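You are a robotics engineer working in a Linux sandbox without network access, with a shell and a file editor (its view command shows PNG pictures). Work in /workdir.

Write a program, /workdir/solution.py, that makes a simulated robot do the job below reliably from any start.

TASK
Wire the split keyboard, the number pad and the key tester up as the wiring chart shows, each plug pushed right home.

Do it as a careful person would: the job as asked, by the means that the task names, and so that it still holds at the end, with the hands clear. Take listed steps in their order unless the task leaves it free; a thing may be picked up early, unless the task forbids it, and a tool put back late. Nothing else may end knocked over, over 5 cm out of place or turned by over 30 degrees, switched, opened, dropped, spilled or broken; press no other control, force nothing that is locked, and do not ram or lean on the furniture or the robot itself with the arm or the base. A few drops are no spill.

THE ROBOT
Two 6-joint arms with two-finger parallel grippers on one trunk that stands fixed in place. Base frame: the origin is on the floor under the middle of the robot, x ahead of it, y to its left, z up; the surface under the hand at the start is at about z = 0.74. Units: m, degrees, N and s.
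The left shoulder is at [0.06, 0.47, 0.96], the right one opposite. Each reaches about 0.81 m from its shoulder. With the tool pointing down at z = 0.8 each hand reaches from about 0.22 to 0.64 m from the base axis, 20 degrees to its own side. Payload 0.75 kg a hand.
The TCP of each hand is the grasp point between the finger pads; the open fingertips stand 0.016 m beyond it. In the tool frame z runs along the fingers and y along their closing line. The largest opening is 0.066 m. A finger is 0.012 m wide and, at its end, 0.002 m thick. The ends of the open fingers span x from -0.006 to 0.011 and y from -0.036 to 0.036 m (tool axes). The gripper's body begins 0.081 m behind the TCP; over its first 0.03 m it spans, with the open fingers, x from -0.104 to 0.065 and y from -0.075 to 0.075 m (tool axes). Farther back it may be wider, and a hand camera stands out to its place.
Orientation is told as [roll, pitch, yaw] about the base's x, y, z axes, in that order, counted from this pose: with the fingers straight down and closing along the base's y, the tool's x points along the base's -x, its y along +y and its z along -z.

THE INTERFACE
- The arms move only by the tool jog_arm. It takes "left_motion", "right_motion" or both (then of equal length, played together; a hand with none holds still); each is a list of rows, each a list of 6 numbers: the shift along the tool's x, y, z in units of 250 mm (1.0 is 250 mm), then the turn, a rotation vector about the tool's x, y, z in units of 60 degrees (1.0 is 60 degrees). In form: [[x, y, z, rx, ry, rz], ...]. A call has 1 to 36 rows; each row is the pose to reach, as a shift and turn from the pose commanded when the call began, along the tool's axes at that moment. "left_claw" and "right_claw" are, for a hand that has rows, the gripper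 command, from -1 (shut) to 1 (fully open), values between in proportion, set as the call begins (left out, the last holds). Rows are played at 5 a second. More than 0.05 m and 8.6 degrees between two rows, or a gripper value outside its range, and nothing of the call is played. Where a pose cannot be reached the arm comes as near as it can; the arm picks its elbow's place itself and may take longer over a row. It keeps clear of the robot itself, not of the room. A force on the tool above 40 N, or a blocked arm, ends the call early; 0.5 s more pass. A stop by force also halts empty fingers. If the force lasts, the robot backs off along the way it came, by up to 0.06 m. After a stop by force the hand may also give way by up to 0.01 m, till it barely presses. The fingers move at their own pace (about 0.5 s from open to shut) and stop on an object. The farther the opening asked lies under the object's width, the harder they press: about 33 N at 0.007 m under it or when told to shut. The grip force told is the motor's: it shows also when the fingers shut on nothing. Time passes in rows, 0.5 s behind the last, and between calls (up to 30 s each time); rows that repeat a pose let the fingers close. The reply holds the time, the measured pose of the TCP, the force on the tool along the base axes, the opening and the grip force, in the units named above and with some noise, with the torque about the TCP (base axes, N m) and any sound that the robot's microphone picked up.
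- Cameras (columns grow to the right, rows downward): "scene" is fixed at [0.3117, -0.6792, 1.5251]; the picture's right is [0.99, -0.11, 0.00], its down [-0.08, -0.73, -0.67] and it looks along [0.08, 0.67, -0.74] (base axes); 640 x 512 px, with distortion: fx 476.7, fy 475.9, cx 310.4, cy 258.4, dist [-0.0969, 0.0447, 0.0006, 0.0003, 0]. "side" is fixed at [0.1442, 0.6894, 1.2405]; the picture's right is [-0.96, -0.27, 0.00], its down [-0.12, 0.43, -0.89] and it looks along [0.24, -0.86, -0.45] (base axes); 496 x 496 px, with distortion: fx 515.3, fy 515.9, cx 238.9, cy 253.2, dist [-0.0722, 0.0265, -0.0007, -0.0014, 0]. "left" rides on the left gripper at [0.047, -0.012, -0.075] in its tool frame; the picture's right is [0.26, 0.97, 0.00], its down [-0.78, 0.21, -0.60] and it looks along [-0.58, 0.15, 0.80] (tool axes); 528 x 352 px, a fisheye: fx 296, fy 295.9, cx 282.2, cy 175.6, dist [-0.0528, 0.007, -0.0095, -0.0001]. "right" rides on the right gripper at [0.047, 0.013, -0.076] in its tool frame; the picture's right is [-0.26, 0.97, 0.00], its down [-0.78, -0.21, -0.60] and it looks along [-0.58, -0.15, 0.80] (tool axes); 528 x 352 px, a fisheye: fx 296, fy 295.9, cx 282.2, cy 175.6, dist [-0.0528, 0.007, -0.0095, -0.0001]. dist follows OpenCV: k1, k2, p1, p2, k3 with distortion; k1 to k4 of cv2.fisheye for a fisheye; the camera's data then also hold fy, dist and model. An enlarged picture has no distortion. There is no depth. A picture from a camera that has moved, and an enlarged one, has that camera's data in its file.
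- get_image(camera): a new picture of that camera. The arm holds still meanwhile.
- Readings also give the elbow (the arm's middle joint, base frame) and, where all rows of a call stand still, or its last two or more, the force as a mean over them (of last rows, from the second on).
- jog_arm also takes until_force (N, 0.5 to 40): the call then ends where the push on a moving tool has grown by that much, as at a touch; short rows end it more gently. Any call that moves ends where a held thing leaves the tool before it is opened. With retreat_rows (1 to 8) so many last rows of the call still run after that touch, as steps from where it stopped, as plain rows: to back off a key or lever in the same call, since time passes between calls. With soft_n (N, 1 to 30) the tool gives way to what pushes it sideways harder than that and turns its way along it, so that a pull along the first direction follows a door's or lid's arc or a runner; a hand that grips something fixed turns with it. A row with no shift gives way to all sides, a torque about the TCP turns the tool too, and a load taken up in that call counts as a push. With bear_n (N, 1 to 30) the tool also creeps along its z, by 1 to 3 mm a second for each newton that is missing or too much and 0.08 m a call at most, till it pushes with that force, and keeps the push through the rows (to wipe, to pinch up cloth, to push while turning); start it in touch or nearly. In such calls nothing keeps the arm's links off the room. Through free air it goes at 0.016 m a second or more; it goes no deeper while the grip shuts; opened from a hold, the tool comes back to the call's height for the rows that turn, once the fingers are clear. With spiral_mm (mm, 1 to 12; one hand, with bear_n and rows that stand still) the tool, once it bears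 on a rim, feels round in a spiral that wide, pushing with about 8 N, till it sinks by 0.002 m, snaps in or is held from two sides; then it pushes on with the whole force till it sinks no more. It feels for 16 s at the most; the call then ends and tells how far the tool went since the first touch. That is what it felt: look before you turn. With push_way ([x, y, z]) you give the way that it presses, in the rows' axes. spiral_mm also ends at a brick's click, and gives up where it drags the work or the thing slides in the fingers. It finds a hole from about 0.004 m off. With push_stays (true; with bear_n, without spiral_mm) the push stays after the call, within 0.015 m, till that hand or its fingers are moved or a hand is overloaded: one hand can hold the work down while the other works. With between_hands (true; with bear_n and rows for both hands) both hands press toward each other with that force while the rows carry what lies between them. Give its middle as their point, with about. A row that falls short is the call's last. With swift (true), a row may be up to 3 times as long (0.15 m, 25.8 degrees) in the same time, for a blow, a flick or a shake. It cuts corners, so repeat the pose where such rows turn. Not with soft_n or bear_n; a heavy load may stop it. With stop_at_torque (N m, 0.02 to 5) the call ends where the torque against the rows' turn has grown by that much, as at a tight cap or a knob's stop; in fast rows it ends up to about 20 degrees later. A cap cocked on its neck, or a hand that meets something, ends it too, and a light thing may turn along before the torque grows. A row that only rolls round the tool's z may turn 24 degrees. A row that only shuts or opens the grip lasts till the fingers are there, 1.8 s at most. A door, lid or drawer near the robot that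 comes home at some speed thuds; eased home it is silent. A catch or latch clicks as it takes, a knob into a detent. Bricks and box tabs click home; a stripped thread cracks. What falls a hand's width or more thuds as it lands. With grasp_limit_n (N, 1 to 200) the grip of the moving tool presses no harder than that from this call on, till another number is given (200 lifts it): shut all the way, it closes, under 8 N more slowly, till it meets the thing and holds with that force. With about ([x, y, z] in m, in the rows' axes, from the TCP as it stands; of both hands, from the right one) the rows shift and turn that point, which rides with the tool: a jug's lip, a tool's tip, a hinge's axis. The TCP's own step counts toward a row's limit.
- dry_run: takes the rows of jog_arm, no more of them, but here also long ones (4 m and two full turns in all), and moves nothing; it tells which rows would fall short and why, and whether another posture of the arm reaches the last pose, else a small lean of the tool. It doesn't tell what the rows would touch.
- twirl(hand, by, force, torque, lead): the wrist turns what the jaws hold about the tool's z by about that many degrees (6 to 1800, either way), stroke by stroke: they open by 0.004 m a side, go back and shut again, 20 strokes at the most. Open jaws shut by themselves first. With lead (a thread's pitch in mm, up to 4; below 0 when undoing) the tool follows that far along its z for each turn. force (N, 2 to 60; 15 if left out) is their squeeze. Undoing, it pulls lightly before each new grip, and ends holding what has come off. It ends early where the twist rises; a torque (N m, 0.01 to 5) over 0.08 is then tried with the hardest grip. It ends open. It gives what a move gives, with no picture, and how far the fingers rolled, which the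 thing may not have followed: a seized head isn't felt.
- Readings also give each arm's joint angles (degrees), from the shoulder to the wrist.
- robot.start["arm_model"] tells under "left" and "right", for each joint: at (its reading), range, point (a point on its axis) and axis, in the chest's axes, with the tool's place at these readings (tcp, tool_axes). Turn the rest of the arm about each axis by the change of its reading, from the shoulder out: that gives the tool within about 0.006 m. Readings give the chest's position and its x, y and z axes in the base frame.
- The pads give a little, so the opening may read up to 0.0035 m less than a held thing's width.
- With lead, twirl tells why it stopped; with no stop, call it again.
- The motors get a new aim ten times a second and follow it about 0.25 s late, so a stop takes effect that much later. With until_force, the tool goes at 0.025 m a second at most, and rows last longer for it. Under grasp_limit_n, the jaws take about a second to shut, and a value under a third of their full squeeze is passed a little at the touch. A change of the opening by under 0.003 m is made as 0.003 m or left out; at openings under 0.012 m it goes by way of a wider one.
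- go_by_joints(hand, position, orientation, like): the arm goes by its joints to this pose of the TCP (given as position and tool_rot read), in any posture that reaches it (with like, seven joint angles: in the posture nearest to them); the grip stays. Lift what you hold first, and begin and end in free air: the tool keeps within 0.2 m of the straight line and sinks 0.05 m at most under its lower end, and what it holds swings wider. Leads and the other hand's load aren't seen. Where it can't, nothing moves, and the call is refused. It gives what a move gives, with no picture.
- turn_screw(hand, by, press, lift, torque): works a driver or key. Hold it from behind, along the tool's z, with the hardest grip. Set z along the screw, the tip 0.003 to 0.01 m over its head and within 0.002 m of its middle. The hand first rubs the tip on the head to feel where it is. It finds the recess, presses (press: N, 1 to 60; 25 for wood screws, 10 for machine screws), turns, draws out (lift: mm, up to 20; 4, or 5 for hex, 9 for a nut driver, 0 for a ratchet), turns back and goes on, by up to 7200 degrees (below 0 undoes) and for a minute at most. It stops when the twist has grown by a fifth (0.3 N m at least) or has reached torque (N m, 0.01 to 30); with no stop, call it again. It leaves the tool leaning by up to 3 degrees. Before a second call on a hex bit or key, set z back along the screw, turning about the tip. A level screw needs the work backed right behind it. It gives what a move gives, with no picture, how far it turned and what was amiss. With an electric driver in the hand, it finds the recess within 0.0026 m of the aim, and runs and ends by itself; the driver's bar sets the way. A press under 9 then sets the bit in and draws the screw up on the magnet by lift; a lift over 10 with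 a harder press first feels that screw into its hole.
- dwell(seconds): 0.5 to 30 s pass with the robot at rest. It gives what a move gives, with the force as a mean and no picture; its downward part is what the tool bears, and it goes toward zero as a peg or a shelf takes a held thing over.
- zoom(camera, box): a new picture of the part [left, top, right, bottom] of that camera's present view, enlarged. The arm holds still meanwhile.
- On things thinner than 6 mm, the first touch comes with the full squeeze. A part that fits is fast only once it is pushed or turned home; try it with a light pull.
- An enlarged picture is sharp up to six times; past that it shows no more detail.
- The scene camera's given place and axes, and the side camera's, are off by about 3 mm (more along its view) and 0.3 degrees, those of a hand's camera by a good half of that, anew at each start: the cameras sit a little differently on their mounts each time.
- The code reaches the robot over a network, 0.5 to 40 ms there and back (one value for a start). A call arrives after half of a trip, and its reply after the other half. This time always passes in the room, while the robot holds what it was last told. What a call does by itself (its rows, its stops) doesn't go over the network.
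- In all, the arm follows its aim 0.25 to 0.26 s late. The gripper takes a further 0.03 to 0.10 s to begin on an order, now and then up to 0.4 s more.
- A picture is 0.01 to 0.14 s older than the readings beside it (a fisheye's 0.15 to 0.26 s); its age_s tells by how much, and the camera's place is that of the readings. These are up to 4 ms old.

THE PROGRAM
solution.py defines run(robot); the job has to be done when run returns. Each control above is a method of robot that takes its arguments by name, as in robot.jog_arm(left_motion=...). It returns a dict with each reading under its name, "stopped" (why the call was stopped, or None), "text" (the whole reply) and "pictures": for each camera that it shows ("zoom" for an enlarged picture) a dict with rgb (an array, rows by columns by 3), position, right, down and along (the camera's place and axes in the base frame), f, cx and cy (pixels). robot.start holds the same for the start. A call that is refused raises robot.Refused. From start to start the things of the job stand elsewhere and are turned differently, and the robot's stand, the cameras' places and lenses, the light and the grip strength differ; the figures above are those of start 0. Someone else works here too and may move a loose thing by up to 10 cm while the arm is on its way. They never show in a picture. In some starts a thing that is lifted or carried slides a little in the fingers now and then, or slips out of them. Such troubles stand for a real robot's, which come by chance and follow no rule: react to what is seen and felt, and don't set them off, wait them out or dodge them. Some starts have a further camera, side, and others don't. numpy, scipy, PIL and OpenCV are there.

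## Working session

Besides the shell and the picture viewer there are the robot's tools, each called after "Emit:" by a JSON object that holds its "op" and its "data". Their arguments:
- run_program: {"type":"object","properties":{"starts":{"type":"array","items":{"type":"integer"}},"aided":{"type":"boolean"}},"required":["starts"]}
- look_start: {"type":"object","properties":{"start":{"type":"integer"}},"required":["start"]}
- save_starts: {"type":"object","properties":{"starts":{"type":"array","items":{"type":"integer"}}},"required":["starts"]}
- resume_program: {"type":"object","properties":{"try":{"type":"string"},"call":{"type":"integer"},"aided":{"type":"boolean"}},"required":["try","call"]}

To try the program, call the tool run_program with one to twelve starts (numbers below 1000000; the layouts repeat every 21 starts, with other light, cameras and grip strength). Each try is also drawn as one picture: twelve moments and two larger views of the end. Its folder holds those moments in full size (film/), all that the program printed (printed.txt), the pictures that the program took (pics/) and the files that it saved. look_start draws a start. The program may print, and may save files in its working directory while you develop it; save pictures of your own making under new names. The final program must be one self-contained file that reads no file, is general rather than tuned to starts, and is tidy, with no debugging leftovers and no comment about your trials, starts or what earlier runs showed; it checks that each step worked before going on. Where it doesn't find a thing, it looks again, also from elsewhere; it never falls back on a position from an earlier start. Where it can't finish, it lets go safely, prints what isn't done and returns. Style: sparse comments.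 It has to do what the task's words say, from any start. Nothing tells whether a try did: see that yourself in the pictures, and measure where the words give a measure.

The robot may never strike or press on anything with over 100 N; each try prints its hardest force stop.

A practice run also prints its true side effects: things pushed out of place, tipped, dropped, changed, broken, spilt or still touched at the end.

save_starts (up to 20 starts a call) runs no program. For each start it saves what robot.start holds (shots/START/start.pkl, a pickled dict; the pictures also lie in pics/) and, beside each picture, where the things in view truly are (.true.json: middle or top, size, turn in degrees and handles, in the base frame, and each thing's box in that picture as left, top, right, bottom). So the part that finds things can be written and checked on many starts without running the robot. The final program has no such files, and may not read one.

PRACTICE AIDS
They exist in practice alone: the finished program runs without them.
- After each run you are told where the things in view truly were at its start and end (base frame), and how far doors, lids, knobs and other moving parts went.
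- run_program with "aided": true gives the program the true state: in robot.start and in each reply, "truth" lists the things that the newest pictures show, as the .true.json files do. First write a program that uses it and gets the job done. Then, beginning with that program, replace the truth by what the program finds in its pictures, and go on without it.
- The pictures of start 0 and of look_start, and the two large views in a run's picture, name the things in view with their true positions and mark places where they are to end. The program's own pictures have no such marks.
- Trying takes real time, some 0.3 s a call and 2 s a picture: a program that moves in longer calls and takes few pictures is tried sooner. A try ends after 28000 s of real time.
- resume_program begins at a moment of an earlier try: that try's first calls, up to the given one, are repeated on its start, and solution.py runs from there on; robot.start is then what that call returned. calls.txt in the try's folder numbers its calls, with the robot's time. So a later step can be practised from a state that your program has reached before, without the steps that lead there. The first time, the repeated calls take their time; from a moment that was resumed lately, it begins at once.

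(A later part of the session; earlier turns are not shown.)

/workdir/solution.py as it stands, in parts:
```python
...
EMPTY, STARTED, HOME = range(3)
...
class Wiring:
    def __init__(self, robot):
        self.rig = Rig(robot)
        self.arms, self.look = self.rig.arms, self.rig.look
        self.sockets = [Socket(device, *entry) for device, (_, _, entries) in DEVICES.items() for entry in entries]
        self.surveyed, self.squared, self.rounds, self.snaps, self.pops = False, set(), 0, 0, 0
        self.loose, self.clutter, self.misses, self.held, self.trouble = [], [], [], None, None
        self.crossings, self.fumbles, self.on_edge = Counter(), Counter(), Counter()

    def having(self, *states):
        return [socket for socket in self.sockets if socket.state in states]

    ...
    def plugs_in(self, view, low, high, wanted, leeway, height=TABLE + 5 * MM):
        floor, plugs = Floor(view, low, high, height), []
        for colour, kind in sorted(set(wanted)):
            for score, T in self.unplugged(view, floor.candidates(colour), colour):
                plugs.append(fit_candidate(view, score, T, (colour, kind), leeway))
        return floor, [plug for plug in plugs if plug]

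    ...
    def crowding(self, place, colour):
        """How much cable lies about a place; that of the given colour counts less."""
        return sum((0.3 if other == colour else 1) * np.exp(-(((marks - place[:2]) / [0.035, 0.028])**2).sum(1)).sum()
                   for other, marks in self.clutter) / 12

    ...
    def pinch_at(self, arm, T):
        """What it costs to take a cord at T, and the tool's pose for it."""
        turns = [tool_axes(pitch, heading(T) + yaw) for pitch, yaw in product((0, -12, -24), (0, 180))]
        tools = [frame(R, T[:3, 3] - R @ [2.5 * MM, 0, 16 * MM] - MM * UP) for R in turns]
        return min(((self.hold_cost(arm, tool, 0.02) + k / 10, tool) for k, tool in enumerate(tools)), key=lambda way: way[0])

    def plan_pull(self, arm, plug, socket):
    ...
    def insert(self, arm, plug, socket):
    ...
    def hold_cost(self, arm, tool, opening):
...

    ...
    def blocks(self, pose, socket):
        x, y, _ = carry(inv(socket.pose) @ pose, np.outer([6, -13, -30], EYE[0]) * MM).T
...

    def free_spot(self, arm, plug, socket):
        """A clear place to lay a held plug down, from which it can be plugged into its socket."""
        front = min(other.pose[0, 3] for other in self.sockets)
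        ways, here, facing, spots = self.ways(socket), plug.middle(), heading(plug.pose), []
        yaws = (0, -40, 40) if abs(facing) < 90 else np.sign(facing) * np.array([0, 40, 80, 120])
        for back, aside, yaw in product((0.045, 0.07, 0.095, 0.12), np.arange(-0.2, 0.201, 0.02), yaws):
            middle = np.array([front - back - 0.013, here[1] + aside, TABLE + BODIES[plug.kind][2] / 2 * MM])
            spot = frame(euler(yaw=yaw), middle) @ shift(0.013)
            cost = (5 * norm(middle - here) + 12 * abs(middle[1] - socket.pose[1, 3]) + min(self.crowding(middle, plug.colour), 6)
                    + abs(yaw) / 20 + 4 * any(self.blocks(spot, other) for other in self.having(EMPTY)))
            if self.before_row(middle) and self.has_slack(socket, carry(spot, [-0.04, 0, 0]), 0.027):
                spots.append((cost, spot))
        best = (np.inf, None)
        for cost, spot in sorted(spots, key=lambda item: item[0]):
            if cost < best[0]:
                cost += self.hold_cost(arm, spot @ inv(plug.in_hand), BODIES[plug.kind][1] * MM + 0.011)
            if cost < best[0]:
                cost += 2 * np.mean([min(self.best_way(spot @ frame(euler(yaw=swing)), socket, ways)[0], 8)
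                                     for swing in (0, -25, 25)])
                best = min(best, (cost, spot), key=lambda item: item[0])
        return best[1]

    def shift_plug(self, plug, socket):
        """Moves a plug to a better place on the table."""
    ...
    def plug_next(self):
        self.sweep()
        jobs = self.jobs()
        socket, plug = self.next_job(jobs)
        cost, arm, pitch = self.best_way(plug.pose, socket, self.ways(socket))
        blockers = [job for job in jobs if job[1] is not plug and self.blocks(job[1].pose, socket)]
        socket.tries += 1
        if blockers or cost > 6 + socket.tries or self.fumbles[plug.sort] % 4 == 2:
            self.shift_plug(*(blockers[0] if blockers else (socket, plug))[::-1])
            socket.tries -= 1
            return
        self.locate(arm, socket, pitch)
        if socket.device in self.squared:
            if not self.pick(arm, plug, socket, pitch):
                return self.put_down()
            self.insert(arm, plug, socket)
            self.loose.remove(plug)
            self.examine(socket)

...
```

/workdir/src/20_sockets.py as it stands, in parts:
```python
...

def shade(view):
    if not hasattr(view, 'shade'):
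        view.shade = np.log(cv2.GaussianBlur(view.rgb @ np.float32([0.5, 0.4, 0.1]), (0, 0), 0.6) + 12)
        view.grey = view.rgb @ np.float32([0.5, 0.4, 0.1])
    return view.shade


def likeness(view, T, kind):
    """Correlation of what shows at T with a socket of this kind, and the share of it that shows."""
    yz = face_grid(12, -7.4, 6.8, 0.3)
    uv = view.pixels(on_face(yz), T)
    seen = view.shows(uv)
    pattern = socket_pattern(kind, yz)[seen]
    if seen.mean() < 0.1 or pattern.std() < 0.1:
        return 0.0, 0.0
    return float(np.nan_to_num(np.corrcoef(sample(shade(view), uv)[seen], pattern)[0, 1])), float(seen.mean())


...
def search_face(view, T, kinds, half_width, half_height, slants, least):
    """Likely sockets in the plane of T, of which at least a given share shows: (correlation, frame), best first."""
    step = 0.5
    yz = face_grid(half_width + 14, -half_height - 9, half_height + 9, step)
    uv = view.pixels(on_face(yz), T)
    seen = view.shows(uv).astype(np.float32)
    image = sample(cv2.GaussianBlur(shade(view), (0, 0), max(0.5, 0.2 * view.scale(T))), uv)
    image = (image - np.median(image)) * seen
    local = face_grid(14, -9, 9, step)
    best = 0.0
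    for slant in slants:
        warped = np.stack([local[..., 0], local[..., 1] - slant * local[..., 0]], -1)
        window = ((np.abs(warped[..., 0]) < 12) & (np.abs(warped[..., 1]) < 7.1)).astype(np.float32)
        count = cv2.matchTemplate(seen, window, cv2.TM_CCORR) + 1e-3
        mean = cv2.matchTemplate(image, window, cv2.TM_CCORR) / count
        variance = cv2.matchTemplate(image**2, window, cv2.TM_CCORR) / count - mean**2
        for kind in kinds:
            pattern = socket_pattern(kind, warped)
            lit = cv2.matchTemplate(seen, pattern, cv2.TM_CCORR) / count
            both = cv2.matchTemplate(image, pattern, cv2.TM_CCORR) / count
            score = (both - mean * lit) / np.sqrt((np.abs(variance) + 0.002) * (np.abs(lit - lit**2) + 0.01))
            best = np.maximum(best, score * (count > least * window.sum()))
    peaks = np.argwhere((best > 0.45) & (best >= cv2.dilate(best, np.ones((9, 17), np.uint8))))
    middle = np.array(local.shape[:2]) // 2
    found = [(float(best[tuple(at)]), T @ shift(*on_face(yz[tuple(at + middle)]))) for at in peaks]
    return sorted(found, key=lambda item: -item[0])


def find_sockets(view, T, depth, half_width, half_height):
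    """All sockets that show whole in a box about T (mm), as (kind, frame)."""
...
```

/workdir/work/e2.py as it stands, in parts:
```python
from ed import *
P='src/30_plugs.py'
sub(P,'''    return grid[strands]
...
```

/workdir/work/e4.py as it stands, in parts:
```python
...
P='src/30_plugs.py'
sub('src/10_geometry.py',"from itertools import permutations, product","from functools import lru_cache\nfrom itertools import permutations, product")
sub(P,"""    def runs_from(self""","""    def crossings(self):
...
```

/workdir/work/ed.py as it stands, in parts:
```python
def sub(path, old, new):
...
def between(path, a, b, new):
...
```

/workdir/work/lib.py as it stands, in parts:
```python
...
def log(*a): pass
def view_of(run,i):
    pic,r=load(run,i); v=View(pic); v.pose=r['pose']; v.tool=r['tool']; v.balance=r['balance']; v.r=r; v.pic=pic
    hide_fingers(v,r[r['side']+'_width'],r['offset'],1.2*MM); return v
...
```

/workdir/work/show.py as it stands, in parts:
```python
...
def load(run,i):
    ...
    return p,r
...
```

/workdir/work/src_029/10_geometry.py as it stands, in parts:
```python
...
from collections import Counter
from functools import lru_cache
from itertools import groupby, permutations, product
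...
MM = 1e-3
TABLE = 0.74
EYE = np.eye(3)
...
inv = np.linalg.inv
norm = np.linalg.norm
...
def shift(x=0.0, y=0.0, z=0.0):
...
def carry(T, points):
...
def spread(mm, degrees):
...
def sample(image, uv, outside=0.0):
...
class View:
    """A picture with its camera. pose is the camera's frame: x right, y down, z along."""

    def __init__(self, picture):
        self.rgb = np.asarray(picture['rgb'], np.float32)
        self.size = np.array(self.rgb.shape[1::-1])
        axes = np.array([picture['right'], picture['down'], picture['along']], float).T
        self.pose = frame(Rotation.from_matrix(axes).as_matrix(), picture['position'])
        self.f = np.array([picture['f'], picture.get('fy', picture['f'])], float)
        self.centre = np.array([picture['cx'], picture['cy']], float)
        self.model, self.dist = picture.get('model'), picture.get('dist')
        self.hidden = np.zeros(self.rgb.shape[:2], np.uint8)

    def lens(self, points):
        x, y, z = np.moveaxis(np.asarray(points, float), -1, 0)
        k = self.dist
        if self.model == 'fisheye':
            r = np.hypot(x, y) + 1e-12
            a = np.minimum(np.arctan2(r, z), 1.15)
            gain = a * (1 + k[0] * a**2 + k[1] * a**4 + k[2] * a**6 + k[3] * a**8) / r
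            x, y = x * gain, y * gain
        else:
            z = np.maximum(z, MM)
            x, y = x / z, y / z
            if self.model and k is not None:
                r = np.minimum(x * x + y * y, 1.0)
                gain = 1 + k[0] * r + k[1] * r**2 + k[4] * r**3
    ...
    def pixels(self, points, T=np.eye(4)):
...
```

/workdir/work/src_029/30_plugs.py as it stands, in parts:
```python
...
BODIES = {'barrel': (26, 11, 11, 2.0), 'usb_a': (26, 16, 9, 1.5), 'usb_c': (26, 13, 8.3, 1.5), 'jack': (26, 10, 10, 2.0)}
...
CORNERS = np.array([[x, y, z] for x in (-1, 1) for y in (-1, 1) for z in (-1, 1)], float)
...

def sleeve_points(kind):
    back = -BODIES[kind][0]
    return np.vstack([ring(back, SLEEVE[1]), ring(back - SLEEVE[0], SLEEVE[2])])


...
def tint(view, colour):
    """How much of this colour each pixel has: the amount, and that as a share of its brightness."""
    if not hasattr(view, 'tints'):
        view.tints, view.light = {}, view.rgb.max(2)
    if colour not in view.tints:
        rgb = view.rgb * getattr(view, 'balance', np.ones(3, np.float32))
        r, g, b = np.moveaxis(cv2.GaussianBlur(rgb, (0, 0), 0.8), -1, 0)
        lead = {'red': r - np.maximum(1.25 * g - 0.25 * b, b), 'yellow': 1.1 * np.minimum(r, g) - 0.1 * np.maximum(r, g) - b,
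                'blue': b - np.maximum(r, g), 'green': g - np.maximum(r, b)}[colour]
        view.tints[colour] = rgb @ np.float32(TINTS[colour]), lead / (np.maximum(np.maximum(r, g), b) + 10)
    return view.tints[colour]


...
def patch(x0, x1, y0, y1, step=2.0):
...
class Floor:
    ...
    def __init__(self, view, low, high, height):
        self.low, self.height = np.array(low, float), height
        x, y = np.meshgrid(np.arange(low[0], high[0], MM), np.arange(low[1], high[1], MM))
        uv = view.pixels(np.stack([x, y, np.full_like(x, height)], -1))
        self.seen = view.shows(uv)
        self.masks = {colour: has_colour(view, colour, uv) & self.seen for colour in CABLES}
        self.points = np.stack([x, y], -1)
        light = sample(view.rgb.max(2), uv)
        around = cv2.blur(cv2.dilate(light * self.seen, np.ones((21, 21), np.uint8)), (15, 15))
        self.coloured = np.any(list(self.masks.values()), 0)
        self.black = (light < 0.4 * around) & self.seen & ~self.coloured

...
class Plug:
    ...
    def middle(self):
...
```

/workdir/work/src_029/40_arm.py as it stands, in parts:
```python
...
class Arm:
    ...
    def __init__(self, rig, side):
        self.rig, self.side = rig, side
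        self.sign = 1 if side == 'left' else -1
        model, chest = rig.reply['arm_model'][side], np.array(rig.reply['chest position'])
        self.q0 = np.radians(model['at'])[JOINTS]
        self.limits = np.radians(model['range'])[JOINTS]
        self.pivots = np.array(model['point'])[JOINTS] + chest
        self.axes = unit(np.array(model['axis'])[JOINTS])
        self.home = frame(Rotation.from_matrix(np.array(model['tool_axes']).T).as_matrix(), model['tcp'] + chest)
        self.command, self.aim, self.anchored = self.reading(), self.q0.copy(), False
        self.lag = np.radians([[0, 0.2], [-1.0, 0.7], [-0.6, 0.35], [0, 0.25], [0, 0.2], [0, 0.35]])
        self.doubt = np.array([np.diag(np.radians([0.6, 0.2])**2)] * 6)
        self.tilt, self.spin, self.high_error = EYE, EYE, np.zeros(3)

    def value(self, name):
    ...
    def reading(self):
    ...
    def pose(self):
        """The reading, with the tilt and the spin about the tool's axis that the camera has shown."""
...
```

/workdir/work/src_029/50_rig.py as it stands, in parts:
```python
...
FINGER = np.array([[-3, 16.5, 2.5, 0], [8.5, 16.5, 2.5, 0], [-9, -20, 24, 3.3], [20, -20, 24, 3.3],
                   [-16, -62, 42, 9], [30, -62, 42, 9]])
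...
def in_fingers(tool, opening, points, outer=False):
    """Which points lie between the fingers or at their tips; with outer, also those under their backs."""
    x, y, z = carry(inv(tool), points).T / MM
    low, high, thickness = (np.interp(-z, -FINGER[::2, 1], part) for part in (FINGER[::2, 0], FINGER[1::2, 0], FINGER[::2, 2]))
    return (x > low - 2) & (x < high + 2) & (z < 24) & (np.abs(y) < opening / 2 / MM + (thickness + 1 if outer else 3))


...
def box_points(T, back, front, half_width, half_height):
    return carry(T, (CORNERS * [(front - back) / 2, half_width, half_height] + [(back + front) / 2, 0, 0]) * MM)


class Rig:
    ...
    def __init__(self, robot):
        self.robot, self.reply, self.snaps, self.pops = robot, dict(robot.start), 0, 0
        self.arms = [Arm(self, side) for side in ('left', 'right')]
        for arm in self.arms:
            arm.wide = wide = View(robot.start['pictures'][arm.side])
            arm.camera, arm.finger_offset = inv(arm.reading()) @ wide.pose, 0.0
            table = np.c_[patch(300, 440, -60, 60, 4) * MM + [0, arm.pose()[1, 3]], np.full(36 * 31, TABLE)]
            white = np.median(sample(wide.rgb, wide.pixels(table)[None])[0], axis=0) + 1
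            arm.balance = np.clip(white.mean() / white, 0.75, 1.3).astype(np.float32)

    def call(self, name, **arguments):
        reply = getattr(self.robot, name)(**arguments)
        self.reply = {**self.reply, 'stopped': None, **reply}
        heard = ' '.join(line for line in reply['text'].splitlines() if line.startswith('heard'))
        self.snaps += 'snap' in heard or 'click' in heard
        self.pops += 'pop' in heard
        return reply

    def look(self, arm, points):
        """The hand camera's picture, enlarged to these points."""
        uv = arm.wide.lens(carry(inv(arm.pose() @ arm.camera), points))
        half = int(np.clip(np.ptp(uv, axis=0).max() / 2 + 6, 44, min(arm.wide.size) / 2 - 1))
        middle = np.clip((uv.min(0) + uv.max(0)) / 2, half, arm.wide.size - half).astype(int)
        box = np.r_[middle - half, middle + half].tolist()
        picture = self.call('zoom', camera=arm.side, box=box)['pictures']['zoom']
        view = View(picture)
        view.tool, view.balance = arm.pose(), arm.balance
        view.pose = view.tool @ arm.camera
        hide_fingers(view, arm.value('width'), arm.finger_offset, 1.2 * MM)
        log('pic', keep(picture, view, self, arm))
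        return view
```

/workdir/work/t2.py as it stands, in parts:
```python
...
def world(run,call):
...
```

```bash
cd /workdir/work && cat > e1.py <<'EOF'
from ed import *
G,S,P,A,R='src/10_geometry.py','src/20_sockets.py','src/30_plugs.py','src/40_arm.py','src/50_rig.py'
sub(G,"from functools import lru_cache","from functools import cached_property, lru_cache")
sub(G,"    def __init__(self, picture):\n","    def __init__(self, picture, balance=(1, 1, 1)):\n")
sub(G,'''        self.hidden = np.zeros(self.rgb.shape[:2], np.uint8)
''','''        self.hidden = np.zeros(self.rgb.shape[:2], np.uint8)
        self.balance, self.tints, self.tool = np.float32(balance), {}, None

    @cached_property
    def grey(self):
        return self.rgb @ np.float32([0.5, 0.4, 0.1])

    @cached_property
    def shade(self):
        return np.log(cv2.GaussianBlur(self.grey, (0, 0), 0.6) + 12)

    @cached_property
    def light(self):
        return self.rgb.max(2)
''')
between(S,"def shade(view):","def likeness(","")
sub(S,"    shade(view)\n    points","    points")
sub(S,"sample(shade(view), uv)","sample(view.shade, uv)")
sub(S,"cv2.GaussianBlur(shade(view), ","cv2.GaussianBlur(view.shade, ")
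sub(P,'''    if not hasattr(view, 'tints'):
        view.tints, view.light = {}, view.rgb.max(2)
''','')
sub(P,"view.rgb * getattr(view, 'balance', np.ones(3, np.float32))","view.rgb * view.balance")
sub(P,"light = sample(view.rgb.max(2), uv)","light = sample(view.light, uv)")
sub(P,'''def sleeve_points(kind):
    back = -BODIES[kind][0]''','''def sleeve_points(kind):
    back = -BODIES[kind][0]''')
sub(A,'''        self.tilt, self.spin, self.high_error = EYE, EYE, np.zeros(3)
''','''        self.tilt, self.spin, self.high_error, self.finger_offset = EYE, EYE, np.zeros(3), 0.0
        self.wide = View(rig.reply['pictures'][side])
        self.camera = inv(self.reading()) @ self.wide.pose
        table = np.insert(patch(300, 440, -60, 60, 4) * MM + [0, self.pose()[1, 3]], 2, TABLE, 1)
        white = np.median(sample(self.wide.rgb, self.wide.pixels(table)[None])[0], axis=0) + 1
        self.balance = np.clip(white.mean() / white, 0.75, 1.3)
''')
between(R,"        for arm in self.arms:\n","\n    def call(","")
sub(R,'''        view = View(picture)
        view.tool, view.balance = arm.pose(), arm.balance
        view.pose = view.tool @ arm.camera
''','''        view = View(picture, arm.balance)
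        view.tool, view.pose = arm.pose(), arm.pose() @ arm.camera
''')
sub(R,'''    return carry(T, (CORNERS * [(front - back) / 2, half_width, half_height] + [(back + front) / 2, 0, 0]) * MM)''',
'''    return carry(T, (CORNERS * [(front - back) / 2, half_width, half_height] + [(back + front) / 2, 0, 0]) * MM)''')
sub(R,'''    low, high, thickness = (np.interp(-z, -FINGER[::2, 1], part) for part in (FINGER[::2, 0], FINGER[1::2, 0], FINGER[::2, 2]))
''','''    fore, aft = FINGER[::2].T, FINGER[1::2].T
    low, high, thickness = (np.interp(-z, -fore[1], part) for part in (fore[0], aft[0], fore[2]))
''')
sub(J,'''        return min(((self.hold_cost(arm, tool, 0.02) + k / 10, tool) for k, tool in enumerate(tools)), key=lambda way: way[0])
''','''        costs = [self.hold_cost(arm, tool, 0.02) + k / 10 for k, tool in enumerate(tools)]
        return min(costs), tools[np.argmin(costs)]
''')
sub(J,'''            cost = (5 * norm(middle - here) + 12 * abs(middle[1] - socket.pose[1, 3]) + min(self.crowding(middle, plug.colour), 6)
                    + abs(yaw) / 20 + 4 * any(self.blocks(spot, other) for other in self.having(EMPTY)))
''','''            cost = (5 * norm(middle - here) + 12 * abs(middle[1] - socket.pose[1, 3]) + abs(yaw) / 20
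                    + min(self.crowding(middle, plug.colour), 6)
                    + 4 * any(self.blocks(spot, other) for other in self.having(EMPTY)))
''')
sub(J,'''        if blockers or cost > 6 + socket.tries or self.fumbles[plug.sort] % 4 == 2:
            self.shift_plug(*(blockers[0] if blockers else (socket, plug))[::-1])
            socket.tries -= 1
''','''        if blockers or cost > 6 + socket.tries or self.fumbles[plug.sort] % 4 == 2:
            its_socket, in_the_way = blockers[0] if blockers else (socket, plug)
            self.shift_plug(in_the_way, its_socket)
            socket.tries -= 1
''')
sub(J,"        self.loose, self.clutter, self.misses, self.held, self.trouble = [], [], [], None, None","        self.loose, self.clutter, self.misses, self.held, self.trouble = [], [], [], None, None")
EOF
python3 e1.py && python3 final.py && sed -i "s/v=View(pic); v.pose=r\['pose'\]; v.tool=r\['tool'\]; v.balance=r\['balance'\]/v=View(pic,r['balance']); v.pose=r['pose']; v.tool=r['tool']/" lib.py && cat > t7.py <<'EOF'
from t2 import *
w=world('026_start110',509)
print(w.arms[0].balance, w.arms[0].camera[:3,3])
r=type('R',(),{})(); r.start=pickle.load(open('/workdir/runs/026_start110/first.st','rb')); w2=Wiring(r); print(w2.arms[0].balance,w2.arms[0].camera[:3,3])
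v=view_of('026_start110',148); print([(k,S[:3,3]) for k,S in find_sockets(v,w.sockets[4].pose,14,22,14)])
v=view_of('026_start110',150); fl,pl=w.plugs_in(v,(0.44,0),(0.54,0.1),[('yellow','usb_c')],spread(6,[5,5,12])); print([(p.pose[:3,3],p.quality) for p in pl])
print(in_fingers(np.eye(4),0.02,np.array([[0,0,0.01],[0.02,0,0.01],[0.02,0,-0.03]])), w.pinch_at(w.arms[0],shift(0.4,0.1,0.743))[0])
EOF
python3 t7.py; sed -n 1,20p ../solution.py; sed -n 795,825p ../solution.py
```

```text
1723 lines; long: []
[0.9522 0.9839 1.0713] [ 0.0474 -0.0115 -0.0755]
[0.9522 0.9839 1.0713] [ 0.0474 -0.0115 -0.0755]
[('usb_c', array([0.5479, 0.0088, 0.7529]))]
[(array([0.4974, 0.0478, 0.7424]), np.float64(2.5793024235081417))]
[ True False  True] 0.0
"""Wires up the split keyboard, the number pad and the key tester as the chart behind them shows.

The devices are slid back against their rail, which holds them. Each plug is then measured with a hand camera, picked up,
steered into its socket by looking past it between the fingers, pushed till it snaps and looked at once more.
"""
import re
from collections import Counter
from functools import cached_property, lru_cache
from itertools import groupby, permutations, product

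import cv2
import numpy as np
from scipy.ndimage import gaussian_filter1d
from scipy.spatial.transform import Rotation

MM = 1e-3
TABLE = 0.74
EYE = np.eye(3)
UP = EYE[2]
FINGERS_DOWN = np.diag([-1.0, 1.0, -1.0])
    return carry(T, (CORNERS * [(front - back) / 2, half_width, half_height] + [(back + front) / 2, 0, 0]) * MM)


class Rig:
    """The robot with its two arms and their cameras."""

    def __init__(self, robot):
        self.robot, self.reply, self.snaps, self.pops = robot, dict(robot.start), 0, 0
        self.arms = [Arm(self, side) for side in ('left', 'right')]

    def call(self, name, **arguments):
        reply = getattr(self.robot, name)(**arguments)
        self.reply = {**self.reply, 'stopped': None, **reply}
        heard = ' '.join(line for line in reply['text'].splitlines() if line.startswith('heard'))
        self.snaps += 'snap' in heard or 'click' in heard
        self.pops += 'pop' in heard
        return reply

    def look(self, arm, points):
        """The hand camera's picture, enlarged to these points."""
        uv = arm.wide.lens(carry(inv(arm.pose() @ arm.camera), points))
        half = int(np.clip(np.ptp(uv, axis=0).max() / 2 + 6, 44, min(arm.wide.size) / 2 - 1))
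        middle = np.clip((uv.min(0) + uv.max(0)) / 2, half, arm.wide.size - half).astype(int)
        box = np.r_[middle - half, middle + half].tolist()
        picture = self.call('zoom', camera=arm.side, box=box)['pictures']['zoom']
        view = View(picture, arm.balance)
        view.tool, view.pose = arm.pose(), arm.pose() @ arm.camera
        hide_fingers(view, arm.value('width'), arm.finger_offset, 1.2 * MM)
        return view
```

Emit:
{"op": "run_program", "data": {"starts": [200,201,202,203,204,205,206,207,208,209,210,211]}}

```text
start 200: the program ran to its end; ended at 642 s after 534 calls; force stops 0; side effects: none; picture: runs/030_start200/film.png
truly, at the start (base frame, m): red cable middle [0.311, 0.267, 0.743]; red plug middle [0.409, 0.309, 0.745], turned -94.0 degrees; red plug middle [0.401, 0.209, 0.745], turned -94.0 degrees; yellow cable middle [0.31, 0.151, 0.744]; yellow plug middle [0.415, 0.17, 0.744], turned -112.0 degrees; yellow plug middle [0.381, 0.07, 0.744], turned -108.0 degrees; blue cable middle [0.265, 0.011, 0.742]; blue plug middle [0.363, 0.12, 0.744], turned -83.0 degrees; blue plug middle [0.377, -0.071, 0.744], turned -85.0 degrees; green cable middle [0.332, -0.282, 0.743]; green plug middle [0.427, -0.228, 0.745], turned -88.0 degrees; green plug middle [0.43, -0.328, 0.745], turned -88.0 degrees; key tester middle [0.539, 0.187, 0.767], turned -87.0 degrees; power pack middle [0.533, 0.305, 0.773], turned -85.0 degrees; main keyboard half middle [0.548, -0.103, 0.761], turned -90.0 degrees; number pad middle [0.547, 0.056, 0.761], turned -88.0 degrees
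truly, at the end (base frame, m): red cable middle [0.392, 0.266, 0.754]; red plug middle [0.486, 0.303, 0.768], turned -90.0 degrees; red plug middle [0.486, 0.229, 0.768], turned -90.0 degrees; yellow cable middle [0.392, 0.102, 0.751]; yellow plug middle [0.486, 0.145, 0.768], turned -90.0 degrees; yellow plug middle [0.485, 0.058, 0.755], turned -90.0 degrees; blue cable middle [0.39, 0.061, 0.75]; blue plug middle [0.486, 0.187, 0.768], turned -90.0 degrees; blue plug middle [0.484, -0.069, 0.755], turned -90.0 degrees; green cable middle [0.392, -0.191, 0.747]; green plug middle [0.488, -0.144, 0.755], turned -90.0 degrees; green plug middle [0.489, -0.239, 0.755], turned -90.0 degrees; power pack middle [0.549, 0.304, 0.773], turned -89.0 degrees; second keyboard half middle [0.549, -0.279, 0.761], turned -90.0 degrees; key tester middle [0.549, 0.187, 0.767], turned -90.0 degrees; main keyboard half middle [0.549, -0.104, 0.761], turned -90.0 degrees

start 201: the program ran to its end; ended at 647 s after 539 calls; force stops 0; side effects: none; picture: runs/030_start201/film.png
truly, at the start (base frame, m): red cable middle [0.325, 0.189, 0.744]; red plug middle [0.424, 0.225, 0.745], turned -97.0 degrees; red plug middle [0.412, 0.126, 0.745], turned -98.0 degrees; yellow cable middle [0.345, 0.147, 0.743]; yellow plug middle [0.445, 0.186, 0.744], turned -97.0 degrees; yellow plug middle [0.43, 0.087, 0.744], turned -97.0 degrees; blue cable middle [0.255, -0.1, 0.742]; blue plug middle [0.314, 0.03, 0.744], turned -66.0 degrees; blue plug middle [0.389, -0.144, 0.744], turned -66.0 degrees; green cable middle [0.281, -0.338, 0.743]; green plug middle [0.332, -0.242, 0.745], turned -56.0 degrees; green plug middle [0.388, -0.324, 0.745], turned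 -56.0 degrees; main keyboard half middle [0.531, -0.093, 0.761], turned -86.0 degrees; number pad middle [0.528, 0.05, 0.761], turned -92.0 degrees; second keyboard half middle [0.54, -0.26, 0.761], turned -92.0 degrees; key tester middle [0.535, 0.182, 0.767], turned -92.0 degrees
truly, at the end (base frame, m): red cable middle [0.392, 0.262, 0.754]; red plug middle [0.486, 0.3, 0.768], turned -90.0 degrees; red plug middle [0.486, 0.224, 0.768], turned -90.0 degrees; yellow cable middle [0.392, 0.096, 0.751]; yellow plug middle [0.486, 0.14, 0.768], turned -90.0 degrees; yellow plug middle [0.485, 0.049, 0.755], turned -90.0 degrees; blue cable middle [0.387, 0.064, 0.751]; blue plug middle [0.486, 0.182, 0.768], turned -90.0 degrees; blue plug middle [0.485, -0.057, 0.755], turned -90.0 degrees; green cable middle [0.392, -0.176, 0.747]; green plug middle [0.488, -0.132, 0.755], turned -90.0 degrees; green plug middle [0.489, -0.221, 0.755], turned -90.0 degrees; power pack middle [0.549, 0.3, 0.773], turned -90.0 degrees; second keyboard half middle [0.549, -0.261, 0.761], turned -90.0 degrees; key tester middle [0.549, 0.182, 0.767], turned -90.0 degrees; main keyboard half middle [0.549, -0.092, 0.761], turned -90.0 degrees

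start 202: the program ran to its end; ended at 837 s after 653 calls; force stops 0; side effects: none; picture: runs/030_start202/film.png
truly, at the start (base frame, m): red cable middle [0.313, 0.247, 0.742]; red plug middle [0.41, 0.29, 0.745], turned -94.0 degrees; red plug middle [0.403, 0.19, 0.745], turned -94.0 degrees; yellow cable middle [0.37, 0.181, 0.744]; yellow plug middle [0.474, 0.205, 0.744], turned -105.0 degrees; yellow plug middle [0.446, 0.109, 0.744], turned -105.0 degrees; blue cable middle [0.347, -0.065, 0.743]; blue plug middle [0.413, 0.066, 0.744], turned -66.0 degrees; blue plug middle [0.474, -0.112, 0.744], turned -67.0 degrees; green cable middle [0.323, -0.149, 0.743]; green plug middle [0.432, -0.176, 0.745], turned -128.0 degrees; green plug middle [0.366, -0.242, 0.745], turned -126.0 degrees; main keyboard half middle [0.582, -0.048, 0.761], turned -86.0 degrees; number pad middle [0.598, 0.086, 0.761], turned -90.0 degrees; second keyboard half middle [0.586, -0.207, 0.761], turned -93.0 degrees; key tester middle [0.581, 0.217, 0.767], turned -95.0 degrees
truly, at the end (base frame, m): red cable middle [0.443, 0.298, 0.755]; red plug middle [0.536, 0.337, 0.768], turned -90.0 degrees; red plug middle [0.536, 0.258, 0.768], turned -90.0 degrees; yellow cable middle [0.442, 0.131, 0.751]; yellow plug middle [0.536, 0.174, 0.768], turned -90.0 degrees; yellow plug middle [0.535, 0.086, 0.755], turned -90.0 degrees; blue cable middle [0.435, 0.103, 0.751]; blue plug middle [0.536, 0.216, 0.768], turned -90.0 degrees; blue plug middle [0.535, -0.013, 0.755], turned -90.0 degrees; green cable middle [0.442, -0.128, 0.747]; green plug middle [0.538, -0.087, 0.755], turned -91.0 degrees; green plug middle [0.538, -0.167, 0.755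], turned -90.0 degrees; power pack middle [0.599, 0.337, 0.773], turned -90.0 degrees; key tester middle [0.599, 0.216, 0.767], turned -90.0 degrees; second keyboard half middle [0.599, -0.207, 0.761], turned -90.0 degrees

start 203: the program ran to its end; ended at 795 s after 634 calls; force stops 0; side effects: none; picture: runs/030_start203/film.png
truly, at the start (base frame, m): red cable middle [0.344, 0.296, 0.743]; red plug middle [0.429, 0.361, 0.745], turned -81.0 degrees; red plug middle [0.445, 0.262, 0.745], turned -81.0 degrees; yellow cable middle [0.387, 0.164, 0.743]; yellow plug middle [0.483, 0.21, 0.744], turned -92.0 degrees; yellow plug middle [0.478, 0.11, 0.744], turned -92.0 degrees; blue cable middle [0.36, 0.075, 0.743]; blue plug middle [0.477, 0.158, 0.744], turned -96.0 degrees; blue plug middle [0.454, -0.03, 0.744], turned -96.0 degrees; green cable middle [0.353, -0.184, 0.743]; green plug middle [0.41, -0.091, 0.745], turned -59.0 degrees; green plug middle [0.461, -0.176, 0.745], turned -59.0 degrees; power pack middle [0.591, 0.355, 0.773], turned -83.0 degrees; key tester middle [0.589, 0.232, 0.767], turned -85.0 degrees; main keyboard half middle [0.571, -0.045, 0.761], turned -86.0 degrees; number pad middle [0.573, 0.096, 0.761], turned -89.0 degrees
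truly, at the end (base frame, m): red cable middle [0.443, 0.317, 0.755]; red plug middle [0.536, 0.359, 0.768], turned -90.0 degrees; red plug middle [0.536, 0.275, 0.768], turned -90.0 degrees; yellow cable middle [0.444, 0.138, 0.751]; yellow plug middle [0.536, 0.191, 0.768], turned -90.0 degrees; yellow plug middle [0.535, 0.095, 0.755], turned -90.0 degrees; blue cable middle [0.434, 0.117, 0.749]; blue plug middle [0.536, 0.233, 0.768], turned -90.0 degrees; blue plug middle [0.535, -0.009, 0.755], turned -90.0 degrees; green cable middle [0.442, -0.125, 0.747]; green plug middle [0.538, -0.084, 0.755], turned -90.0 degrees; green plug middle [0.538, -0.168, 0.755], turned -90.0 degrees; power pack middle [0.599, 0.359, 0.773], turned -90.0 degrees; key tester middle [0.599, 0.233, 0.767], turned -90.0 degrees; second keyboard half middle [0.599, -0.208, 0.761], turned -90.0 degrees

start 204: the program ran to its end; ended at 801 s after 637 calls; force stops 0; side effects: none; picture: runs/030_start204/film.png
truly, at the start (base frame, m): red cable middle [0.365, 0.399, 0.743]; red plug middle [0.465, 0.437, 0.745], turned -97.0 degrees; red plug middle [0.453, 0.338, 0.745], turned -97.0 degrees; yellow cable middle [0.391, 0.268, 0.743]; yellow plug middle [0.497, 0.269, 0.744], turned -118.0 degrees; yellow plug middle [0.45, 0.18, 0.744], turned -118.0 degrees; blue cable middle [0.366, 0.005, 0.743]; blue plug middle [0.461, 0.11, 0.744], turned -84.0 degrees; blue plug middle [0.48, -0.078, 0.744], turned -84.0 degrees; green cable middle [0.348, -0.035, 0.743]; green plug middle [0.456, -0.025, 0.745], turned -112.0 degrees; green plug middle [0.419, -0.118, 0.745], turned -112.0 degrees; main keyboard half middle [0.57, -0.005, 0.761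], turned -89.0 degrees; number pad middle [0.578, 0.131, 0.761], turned -104.0 degrees; power pack middle [0.589, 0.393, 0.773], turned -93.0 degrees; second keyboard half middle [0.58, -0.174, 0.761], turned -91.0 degrees
truly, at the end (base frame, m): red cable middle [0.443, 0.35, 0.754]; red plug middle [0.536, 0.392, 0.768], turned -90.0 degrees; red plug middle [0.536, 0.309, 0.768], turned -90.0 degrees; yellow cable middle [0.444, 0.17, 0.751]; yellow plug middle [0.536, 0.225, 0.768], turned -90.0 degrees; yellow plug middle [0.535, 0.122, 0.755], turned -90.0 degrees; blue cable middle [0.434, 0.152, 0.75]; blue plug middle [0.536, 0.267, 0.768], turned -90.0 degrees; blue plug middle [0.535, 0.029, 0.755], turned -90.0 degrees; green cable middle [0.442, -0.09, 0.747]; green plug middle [0.538, -0.046, 0.755], turned -90.0 degrees; green plug middle [0.538, -0.137, 0.755], turned -90.0 degrees; power pack middle [0.599, 0.392, 0.773], turned -90.0 degrees; key tester middle [0.599, 0.267, 0.767], turned -90.0 degrees; second keyboard half middle [0.599, -0.177, 0.761], turned -90.0 degrees; number pad middle [0.599, 0.121, 0.761], turned -90.0 degrees

start 205: the program ran to its end; ended at 702 s after 577 calls; force stops 0; side effects: none; picture: runs/030_start205/film.png
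truly, at the start (base frame, m): red cable middle [0.332, 0.163, 0.743]; red plug middle [0.44, 0.165, 0.745], turned -118.0 degrees; red plug middle [0.383, 0.062, 0.745], turned -126.0 degrees; yellow cable middle [0.311, 0.066, 0.744]; yellow plug middle [0.399, 0.136, 0.744], turned -79.0 degrees; yellow plug middle [0.407, 0.021, 0.744], turned -84.0 degrees; blue cable middle [0.319, -0.109, 0.743]; blue plug middle [0.44, -0.036, 0.744], turned -101.0 degrees; blue plug middle [0.404, -0.221, 0.744], turned -101.0 degrees; green cable middle [0.341, -0.224, 0.743]; green plug middle [0.443, -0.186, 0.745], turned -97.0 degrees; green plug middle [0.431, -0.285, 0.745], turned -97.0 degrees; main keyboard half middle [0.543, -0.147, 0.761], turned -85.0 degrees; number pad middle [0.548, -0.014, 0.761], turned -90.0 degrees; second keyboard half middle [0.537, -0.309, 0.761], turned -95.0 degrees; key tester middle [0.542, 0.125, 0.767], turned -84.0 degrees
truly, at the end (base frame, m): red cable middle [0.393, 0.209, 0.754]; red plug middle [0.486, 0.253, 0.768], turned -90.0 degrees; red plug middle [0.486, 0.17, 0.768], turned -86.0 degrees; yellow cable middle [0.443, 0.091, 0.761]; yellow plug middle [0.486, 0.088, 0.768], turned -90.0 degrees; yellow plug middle [0.485, -0.014, 0.755], turned -91.0 degrees; blue cable middle [0.387, 0.009, 0.751]; blue plug middle [0.486, 0.129, 0.768], turned -89.0 degrees; blue plug middle [0.484, -0.111, 0.755], turned -90.0 degrees; green cable middle [0.392, -0.227, 0.747]; green plug middle [0.488, -0.186, 0.755], turned -90.0 degrees; green plug middle [0.488, -0.271, 0.755], turned -90.0 degrees; second keyboard half middle [0.549, -0.311, 0.761], turned -90.0 degrees; power pack middle [0.549, 0.252, 0.773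], turned -90.0 degrees; main keyboard half middle [0.549, -0.146, 0.761], turned -90.0 degrees; key tester middle [0.549, 0.129, 0.767], turned -90.0 degrees

start 206: the program ran to its end; ended at 657 s after 546 calls; force stops 0; side effects: none; picture: runs/030_start206/film.png
truly, at the start (base frame, m): red cable middle [0.267, 0.127, 0.744]; red plug middle [0.367, 0.166, 0.745], turned -92.0 degrees; red plug middle [0.356, 0.077, 0.746], turned -90.0 degrees; yellow cable middle [0.337, 0.088, 0.743]; yellow plug middle [0.429, 0.142, 0.744], turned -87.0 degrees; yellow plug middle [0.433, 0.042, 0.744], turned -88.0 degrees; blue cable middle [0.3, -0.132, 0.742]; blue plug middle [0.415, -0.049, 0.744], turned -96.0 degrees; blue plug middle [0.395, -0.237, 0.744], turned -96.0 degrees; green cable middle [0.297, -0.337, 0.743]; green plug middle [0.389, -0.279, 0.745], turned -85.0 degrees; green plug middle [0.397, -0.379, 0.745], turned -85.0 degrees; key tester middle [0.537, 0.121, 0.767], turned -93.0 degrees; power pack middle [0.522, 0.241, 0.773], turned -93.0 degrees; main keyboard half middle [0.539, -0.146, 0.761], turned -85.0 degrees; number pad middle [0.548, -0.014, 0.761], turned -90.0 degrees
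truly, at the end (base frame, m): red cable middle [0.393, 0.201, 0.755]; red plug middle [0.486, 0.24, 0.768], turned -90.0 degrees; red plug middle [0.486, 0.162, 0.768], turned -90.0 degrees; yellow cable middle [0.392, 0.033, 0.751]; yellow plug middle [0.486, 0.079, 0.768], turned -90.0 degrees; yellow plug middle [0.485, -0.014, 0.755], turned -90.0 degrees; blue cable middle [0.385, 0.008, 0.751]; blue plug middle [0.486, 0.121, 0.768], turned -90.0 degrees; blue plug middle [0.485, -0.108, 0.755], turned -90.0 degrees; green cable middle [0.392, -0.232, 0.747]; green plug middle [0.488, -0.183, 0.755], turned -90.0 degrees; green plug middle [0.488, -0.282, 0.755], turned -90.0 degrees; second keyboard half middle [0.549, -0.322, 0.761], turned -90.0 degrees; power pack middle [0.549, 0.24, 0.773], turned -90.0 degrees; main keyboard half middle [0.549, -0.143, 0.761], turned -90.0 degrees; key tester middle [0.549, 0.121, 0.767], turned -90.0 degrees

start 207: the program ran to its end; ended at 627 s after 522 calls; force stops 0; side effects: none; picture: runs/030_start207/film.png
truly, at the start (base frame, m): red cable middle [0.274, 0.155, 0.744]; red plug middle [0.385, 0.159, 0.745], turned -114.0 degrees; red plug middle [0.329, 0.062, 0.746], turned -122.0 degrees; yellow cable middle [0.318, 0.066, 0.743]; yellow plug middle [0.41, 0.12, 0.744], turned -88.0 degrees; yellow plug middle [0.412, 0.02, 0.744], turned -88.0 degrees; blue cable middle [0.293, -0.129, 0.742]; blue plug middle [0.397, -0.033, 0.744], turned -89.0 degrees; blue plug middle [0.399, -0.222, 0.744], turned -89.0 degrees; green cable middle [0.333, -0.338, 0.743]; green plug middle [0.425, -0.281, 0.745], turned -86.0 degrees; green plug middle [0.433, -0.381, 0.745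], turned -86.0 degrees; main keyboard half middle [0.548, -0.153, 0.761], turned -90.0 degrees; number pad middle [0.544, -0.017, 0.761], turned -84.0 degrees; second keyboard half middle [0.534, -0.309, 0.761], turned -86.0 degrees; key tester middle [0.531, 0.129, 0.767], turned -87.0 degrees
truly, at the end (base frame, m): red cable middle [0.393, 0.21, 0.754]; red plug middle [0.486, 0.25, 0.768], turned -90.0 degrees; red plug middle [0.486, 0.17, 0.768], turned -90.0 degrees; yellow cable middle [0.393, 0.038, 0.751]; yellow plug middle [0.486, 0.086, 0.768], turned -90.0 degrees; yellow plug middle [0.485, -0.013, 0.755], turned -90.0 degrees; blue cable middle [0.388, 0.006, 0.751]; blue plug middle [0.486, 0.128, 0.768], turned -90.0 degrees; blue plug middle [0.484, -0.119, 0.755], turned -90.0 degrees; green cable middle [0.392, -0.23, 0.747]; green plug middle [0.488, -0.193, 0.755], turned -90.0 degrees; green plug middle [0.488, -0.268, 0.755], turned -90.0 degrees; second keyboard half middle [0.549, -0.308, 0.761], turned -90.0 degrees; power pack middle [0.549, 0.25, 0.773], turned -90.0 degrees; main keyboard half middle [0.549, -0.153, 0.761], turned -90.0 degrees; key tester middle [0.549, 0.128, 0.767], turned -90.0 degrees

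start 208: the program ran to its end; ended at 734 s after 599 calls; force stops 0; side effects: none; picture: runs/030_start208/film.png
truly, at the start (base frame, m): red cable middle [0.342, 0.18, 0.743]; red plug middle [0.416, 0.257, 0.745], turned -71.0 degrees; red plug middle [0.448, 0.162, 0.745], turned -72.0 degrees; yellow cable middle [0.288, 0.195, 0.744]; yellow plug middle [0.395, 0.214, 0.745], turned -106.0 degrees; yellow plug middle [0.36, 0.119, 0.745], turned -107.0 degrees; blue cable middle [0.318, -0.007, 0.742]; blue plug middle [0.425, 0.086, 0.744], turned -91.0 degrees; blue plug middle [0.421, -0.103, 0.744], turned -91.0 degrees; green cable middle [0.32, -0.218, 0.743]; green plug middle [0.409, -0.155, 0.745], turned -83.0 degrees; green plug middle [0.422, -0.254, 0.745], turned -83.0 degrees; main keyboard half middle [0.523, -0.163, 0.761], turned -94.0 degrees; key tester middle [0.545, 0.12, 0.767], turned -89.0 degrees; number pad middle [0.536, -0.026, 0.761], turned -85.0 degrees; power pack middle [0.548, 0.25, 0.773], turned -90.0 degrees
truly, at the end (base frame, m): red cable middle [0.393, 0.207, 0.754]; red plug middle [0.486, 0.251, 0.768], turned -91.0 degrees; red plug middle [0.486, 0.162, 0.768], turned -90.0 degrees; yellow cable middle [0.394, 0.02, 0.751]; yellow plug middle [0.486, 0.078, 0.768], turned -90.0 degrees; yellow plug middle [0.485, -0.022, 0.755], turned -90.0 degrees; blue cable middle [0.385, 0.0, 0.75]; blue plug middle [0.486, 0.12, 0.768], turned -90.0 degrees; blue plug middle [0.485, -0.129, 0.755], turned -90.0 degrees; green cable middle [0.392, -0.237, 0.747]; green plug middle [0.488, -0.204, 0.755], turned -90.0 degrees; green plug middle [0.488, -0.272, 0.755], turned -90.0 degrees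; second keyboard half middle [0.549, -0.313, 0.761], turned -90.0 degrees; power pack middle [0.549, 0.251, 0.773], turned -91.0 degrees; main keyboard half middle [0.549, -0.164, 0.761], turned -90.0 degrees; key tester middle [0.549, 0.12, 0.767], turned -90.0 degrees

start 209: the program ran to its end; ended at 729 s after 559 calls; force stops 0; side effects: none; picture: runs/030_start209/film.png
truly, at the start (base frame, m): red cable middle [0.341, 0.084, 0.744]; red plug middle [0.416, 0.158, 0.745], turned -73.0 degrees; red plug middle [0.446, 0.063, 0.745], turned -74.0 degrees; yellow cable middle [0.382, 0.061, 0.743]; yellow plug middle [0.475, 0.113, 0.744], turned -88.0 degrees; yellow plug middle [0.475, 0.014, 0.744], turned -90.0 degrees; blue cable middle [0.395, -0.179, 0.742]; blue plug middle [0.5, -0.084, 0.744], turned -90.0 degrees; blue plug middle [0.5, -0.273, 0.744], turned -89.0 degrees; green cable middle [0.335, -0.167, 0.744]; green plug middle [0.444, -0.157, 0.745], turned -113.0 degrees; green plug middle [0.405, -0.25, 0.745], turned -112.0 degrees; key tester middle [0.577, 0.119, 0.767], turned -91.0 degrees; power pack middle [0.59, 0.245, 0.773], turned -93.0 degrees; number pad middle [0.575, -0.013, 0.761], turned -91.0 degrees; main keyboard half middle [0.598, -0.153, 0.761], turned -90.0 degrees
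truly, at the end (base frame, m): red cable middle [0.442, 0.204, 0.754]; red plug middle [0.536, 0.244, 0.768], turned -90.0 degrees; red plug middle [0.536, 0.162, 0.768], turned -90.0 degrees; yellow cable middle [0.442, 0.034, 0.751]; yellow plug middle [0.536, 0.079, 0.768], turned -90.0 degrees; yellow plug middle [0.535, -0.013, 0.755], turned -90.0 degrees; blue cable middle [0.437, 0.001, 0.751]; blue plug middle [0.536, 0.121, 0.768], turned -90.0 degrees; blue plug middle [0.534, -0.119, 0.755], turned -90.0 degrees; green cable middle [0.457, -0.251, 0.748]; green plug middle [0.538, -0.277, 0.755], turned -91.0 degrees; green plug middle [0.538, -0.194, 0.755], turned -90.0 degrees; second keyboard half middle [0.599, -0.317, 0.761], turned -90.0 degrees; power pack middle [0.599, 0.243, 0.773], turned -90.0 degrees; main keyboard half middle [0.599, -0.154, 0.761], turned -90.0 degrees; key tester middle [0.599, 0.12, 0.767], turned -90.0 degrees

start 210: the program ran to its end; ended at 707 s after 587 calls; force stops 0; side effects: none; picture: runs/030_start210/film.png
truly, at the start (base frame, m): red cable middle [0.319, 0.101, 0.743]; red plug middle [0.41, 0.156, 0.745], turned -87.0 degrees; red plug middle [0.416, 0.056, 0.745], turned -87.0 degrees; yellow cable middle [0.321, 0.167, 0.744]; yellow plug middle [0.424, 0.196, 0.744], turned -102.0 degrees; yellow plug middle [0.402, 0.099, 0.744], turned -102.0 degrees; blue cable middle [0.277, -0.125, 0.742]; blue plug middle [0.374, -0.021, 0.744], turned -85.0 degrees; blue plug middle [0.391, -0.21, 0.744], turned -84.0 degrees; green cable middle [0.319, -0.365, 0.743]; green plug middle [0.396, -0.289, 0.745], turned -73.0 degrees; green plug middle [0.426, -0.384, 0.745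], turned -73.0 degrees; main keyboard half middle [0.535, -0.157, 0.761], turned -93.0 degrees; number pad middle [0.528, -0.015, 0.761], turned -96.0 degrees; second keyboard half middle [0.53, -0.317, 0.761], turned -90.0 degrees; key tester middle [0.538, 0.128, 0.767], turned -93.0 degrees
truly, at the end (base frame, m): red cable middle [0.393, 0.202, 0.754]; red plug middle [0.486, 0.248, 0.768], turned -90.0 degrees; red plug middle [0.486, 0.17, 0.768], turned -88.0 degrees; yellow cable middle [0.393, 0.036, 0.751]; yellow plug middle [0.486, 0.086, 0.768], turned -90.0 degrees; yellow plug middle [0.485, -0.016, 0.755], turned -90.0 degrees; blue cable middle [0.389, 0.003, 0.751]; blue plug middle [0.486, 0.128, 0.768], turned -90.0 degrees; blue plug middle [0.484, -0.124, 0.755], turned -90.0 degrees; green cable middle [0.392, -0.237, 0.747]; green plug middle [0.488, -0.198, 0.755], turned -90.0 degrees; green plug middle [0.488, -0.277, 0.755], turned -90.0 degrees; second keyboard half middle [0.549, -0.317, 0.761], turned -90.0 degrees; power pack middle [0.549, 0.248, 0.773], turned -90.0 degrees; main keyboard half middle [0.549, -0.158, 0.761], turned -90.0 degrees; key tester middle [0.549, 0.128, 0.767], turned -90.0 degrees

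start 211: the program ran to its end; ended at 652 s after 534 calls; force stops 0; side effects: none; picture: runs/030_start211/film.png
truly, at the start (base frame, m): red cable middle [0.317, 0.312, 0.744]; red plug middle [0.391, 0.384, 0.745], turned -73.0 degrees; red plug middle [0.423, 0.296, 0.745], turned -72.0 degrees; yellow cable middle [0.333, 0.3, 0.743]; yellow plug middle [0.432, 0.341, 0.744], turned -96.0 degrees; yellow plug middle [0.42, 0.241, 0.744], turned -94.0 degrees; blue cable middle [0.301, 0.138, 0.742]; blue plug middle [0.441, 0.163, 0.744], turned -121.0 degrees; blue plug middle [0.341, 0.002, 0.744], turned -121.0 degrees; green cable middle [0.279, -0.249, 0.743]; green plug middle [0.365, -0.182, 0.745], turned -80.0 degrees; green plug middle [0.383, -0.28, 0.745], turned -80.0 degrees; power pack middle [0.544, 0.345, 0.773], turned -86.0 degrees; key tester middle [0.538, 0.223, 0.767], turned -91.0 degrees; main keyboard half middle [0.536, -0.056, 0.761], turned -90.0 degrees; number pad middle [0.537, 0.079, 0.761], turned -87.0 degrees
truly, at the end (base frame, m): red cable middle [0.407, 0.267, 0.762]; red plug middle [0.486, 0.346, 0.768], turned -90.0 degrees; red plug middle [0.486, 0.264, 0.768], turned -90.0 degrees; yellow cable middle [0.397, 0.148, 0.754]; yellow plug middle [0.486, 0.181, 0.768], turned -90.0 degrees; yellow plug middle [0.485, 0.079, 0.755], turned -90.0 degrees; blue cable middle [0.389, 0.1, 0.748]; blue plug middle [0.486, 0.222, 0.768], turned -90.0 degrees; blue plug middle [0.485, -0.023, 0.755], turned -90.0 degrees; green cable middle [0.392, -0.134, 0.747]; green plug middle [0.488, -0.097, 0.755], turned -90.0 degrees; green plug middle [0.488, -0.173, 0.755], turned -90.0 degrees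; power pack middle [0.549, 0.346, 0.773], turned -90.0 degrees; key tester middle [0.549, 0.222, 0.767], turned -90.0 degrees; second keyboard half middle [0.549, -0.213, 0.761], turned -90.0 degrees; number pad middle [0.549, 0.078, 0.761], turned -90.0 degrees
```

```bash
cd /workdir && cp solution.py work/solution_030.py; cat runs/030_*/printed.txt; ls runs/030_start205 runs/030_start205/film; ls runs/030_start205/pics | tail -12
```

```text
runs/030_start205:
calls.txt
film
film.png
pics
printed.txt
solution.py

runs/030_start205/film:
00_0s.png
01_42s.png
02_64s.png
03_98s.png
04_124s.png
05_175s.png
06_217s.png
07_301s.png
08_376s.png
09_517s.png
10_605s.png
11_702s.png
610_zoom.json
610_zoom.png
613_zoom.json
613_zoom.png
617_zoom.json
617_zoom.png
620_zoom.json
620_zoom.png
623_zoom.json
623_zoom.png
626_zoom.json
626_zoom.png
```

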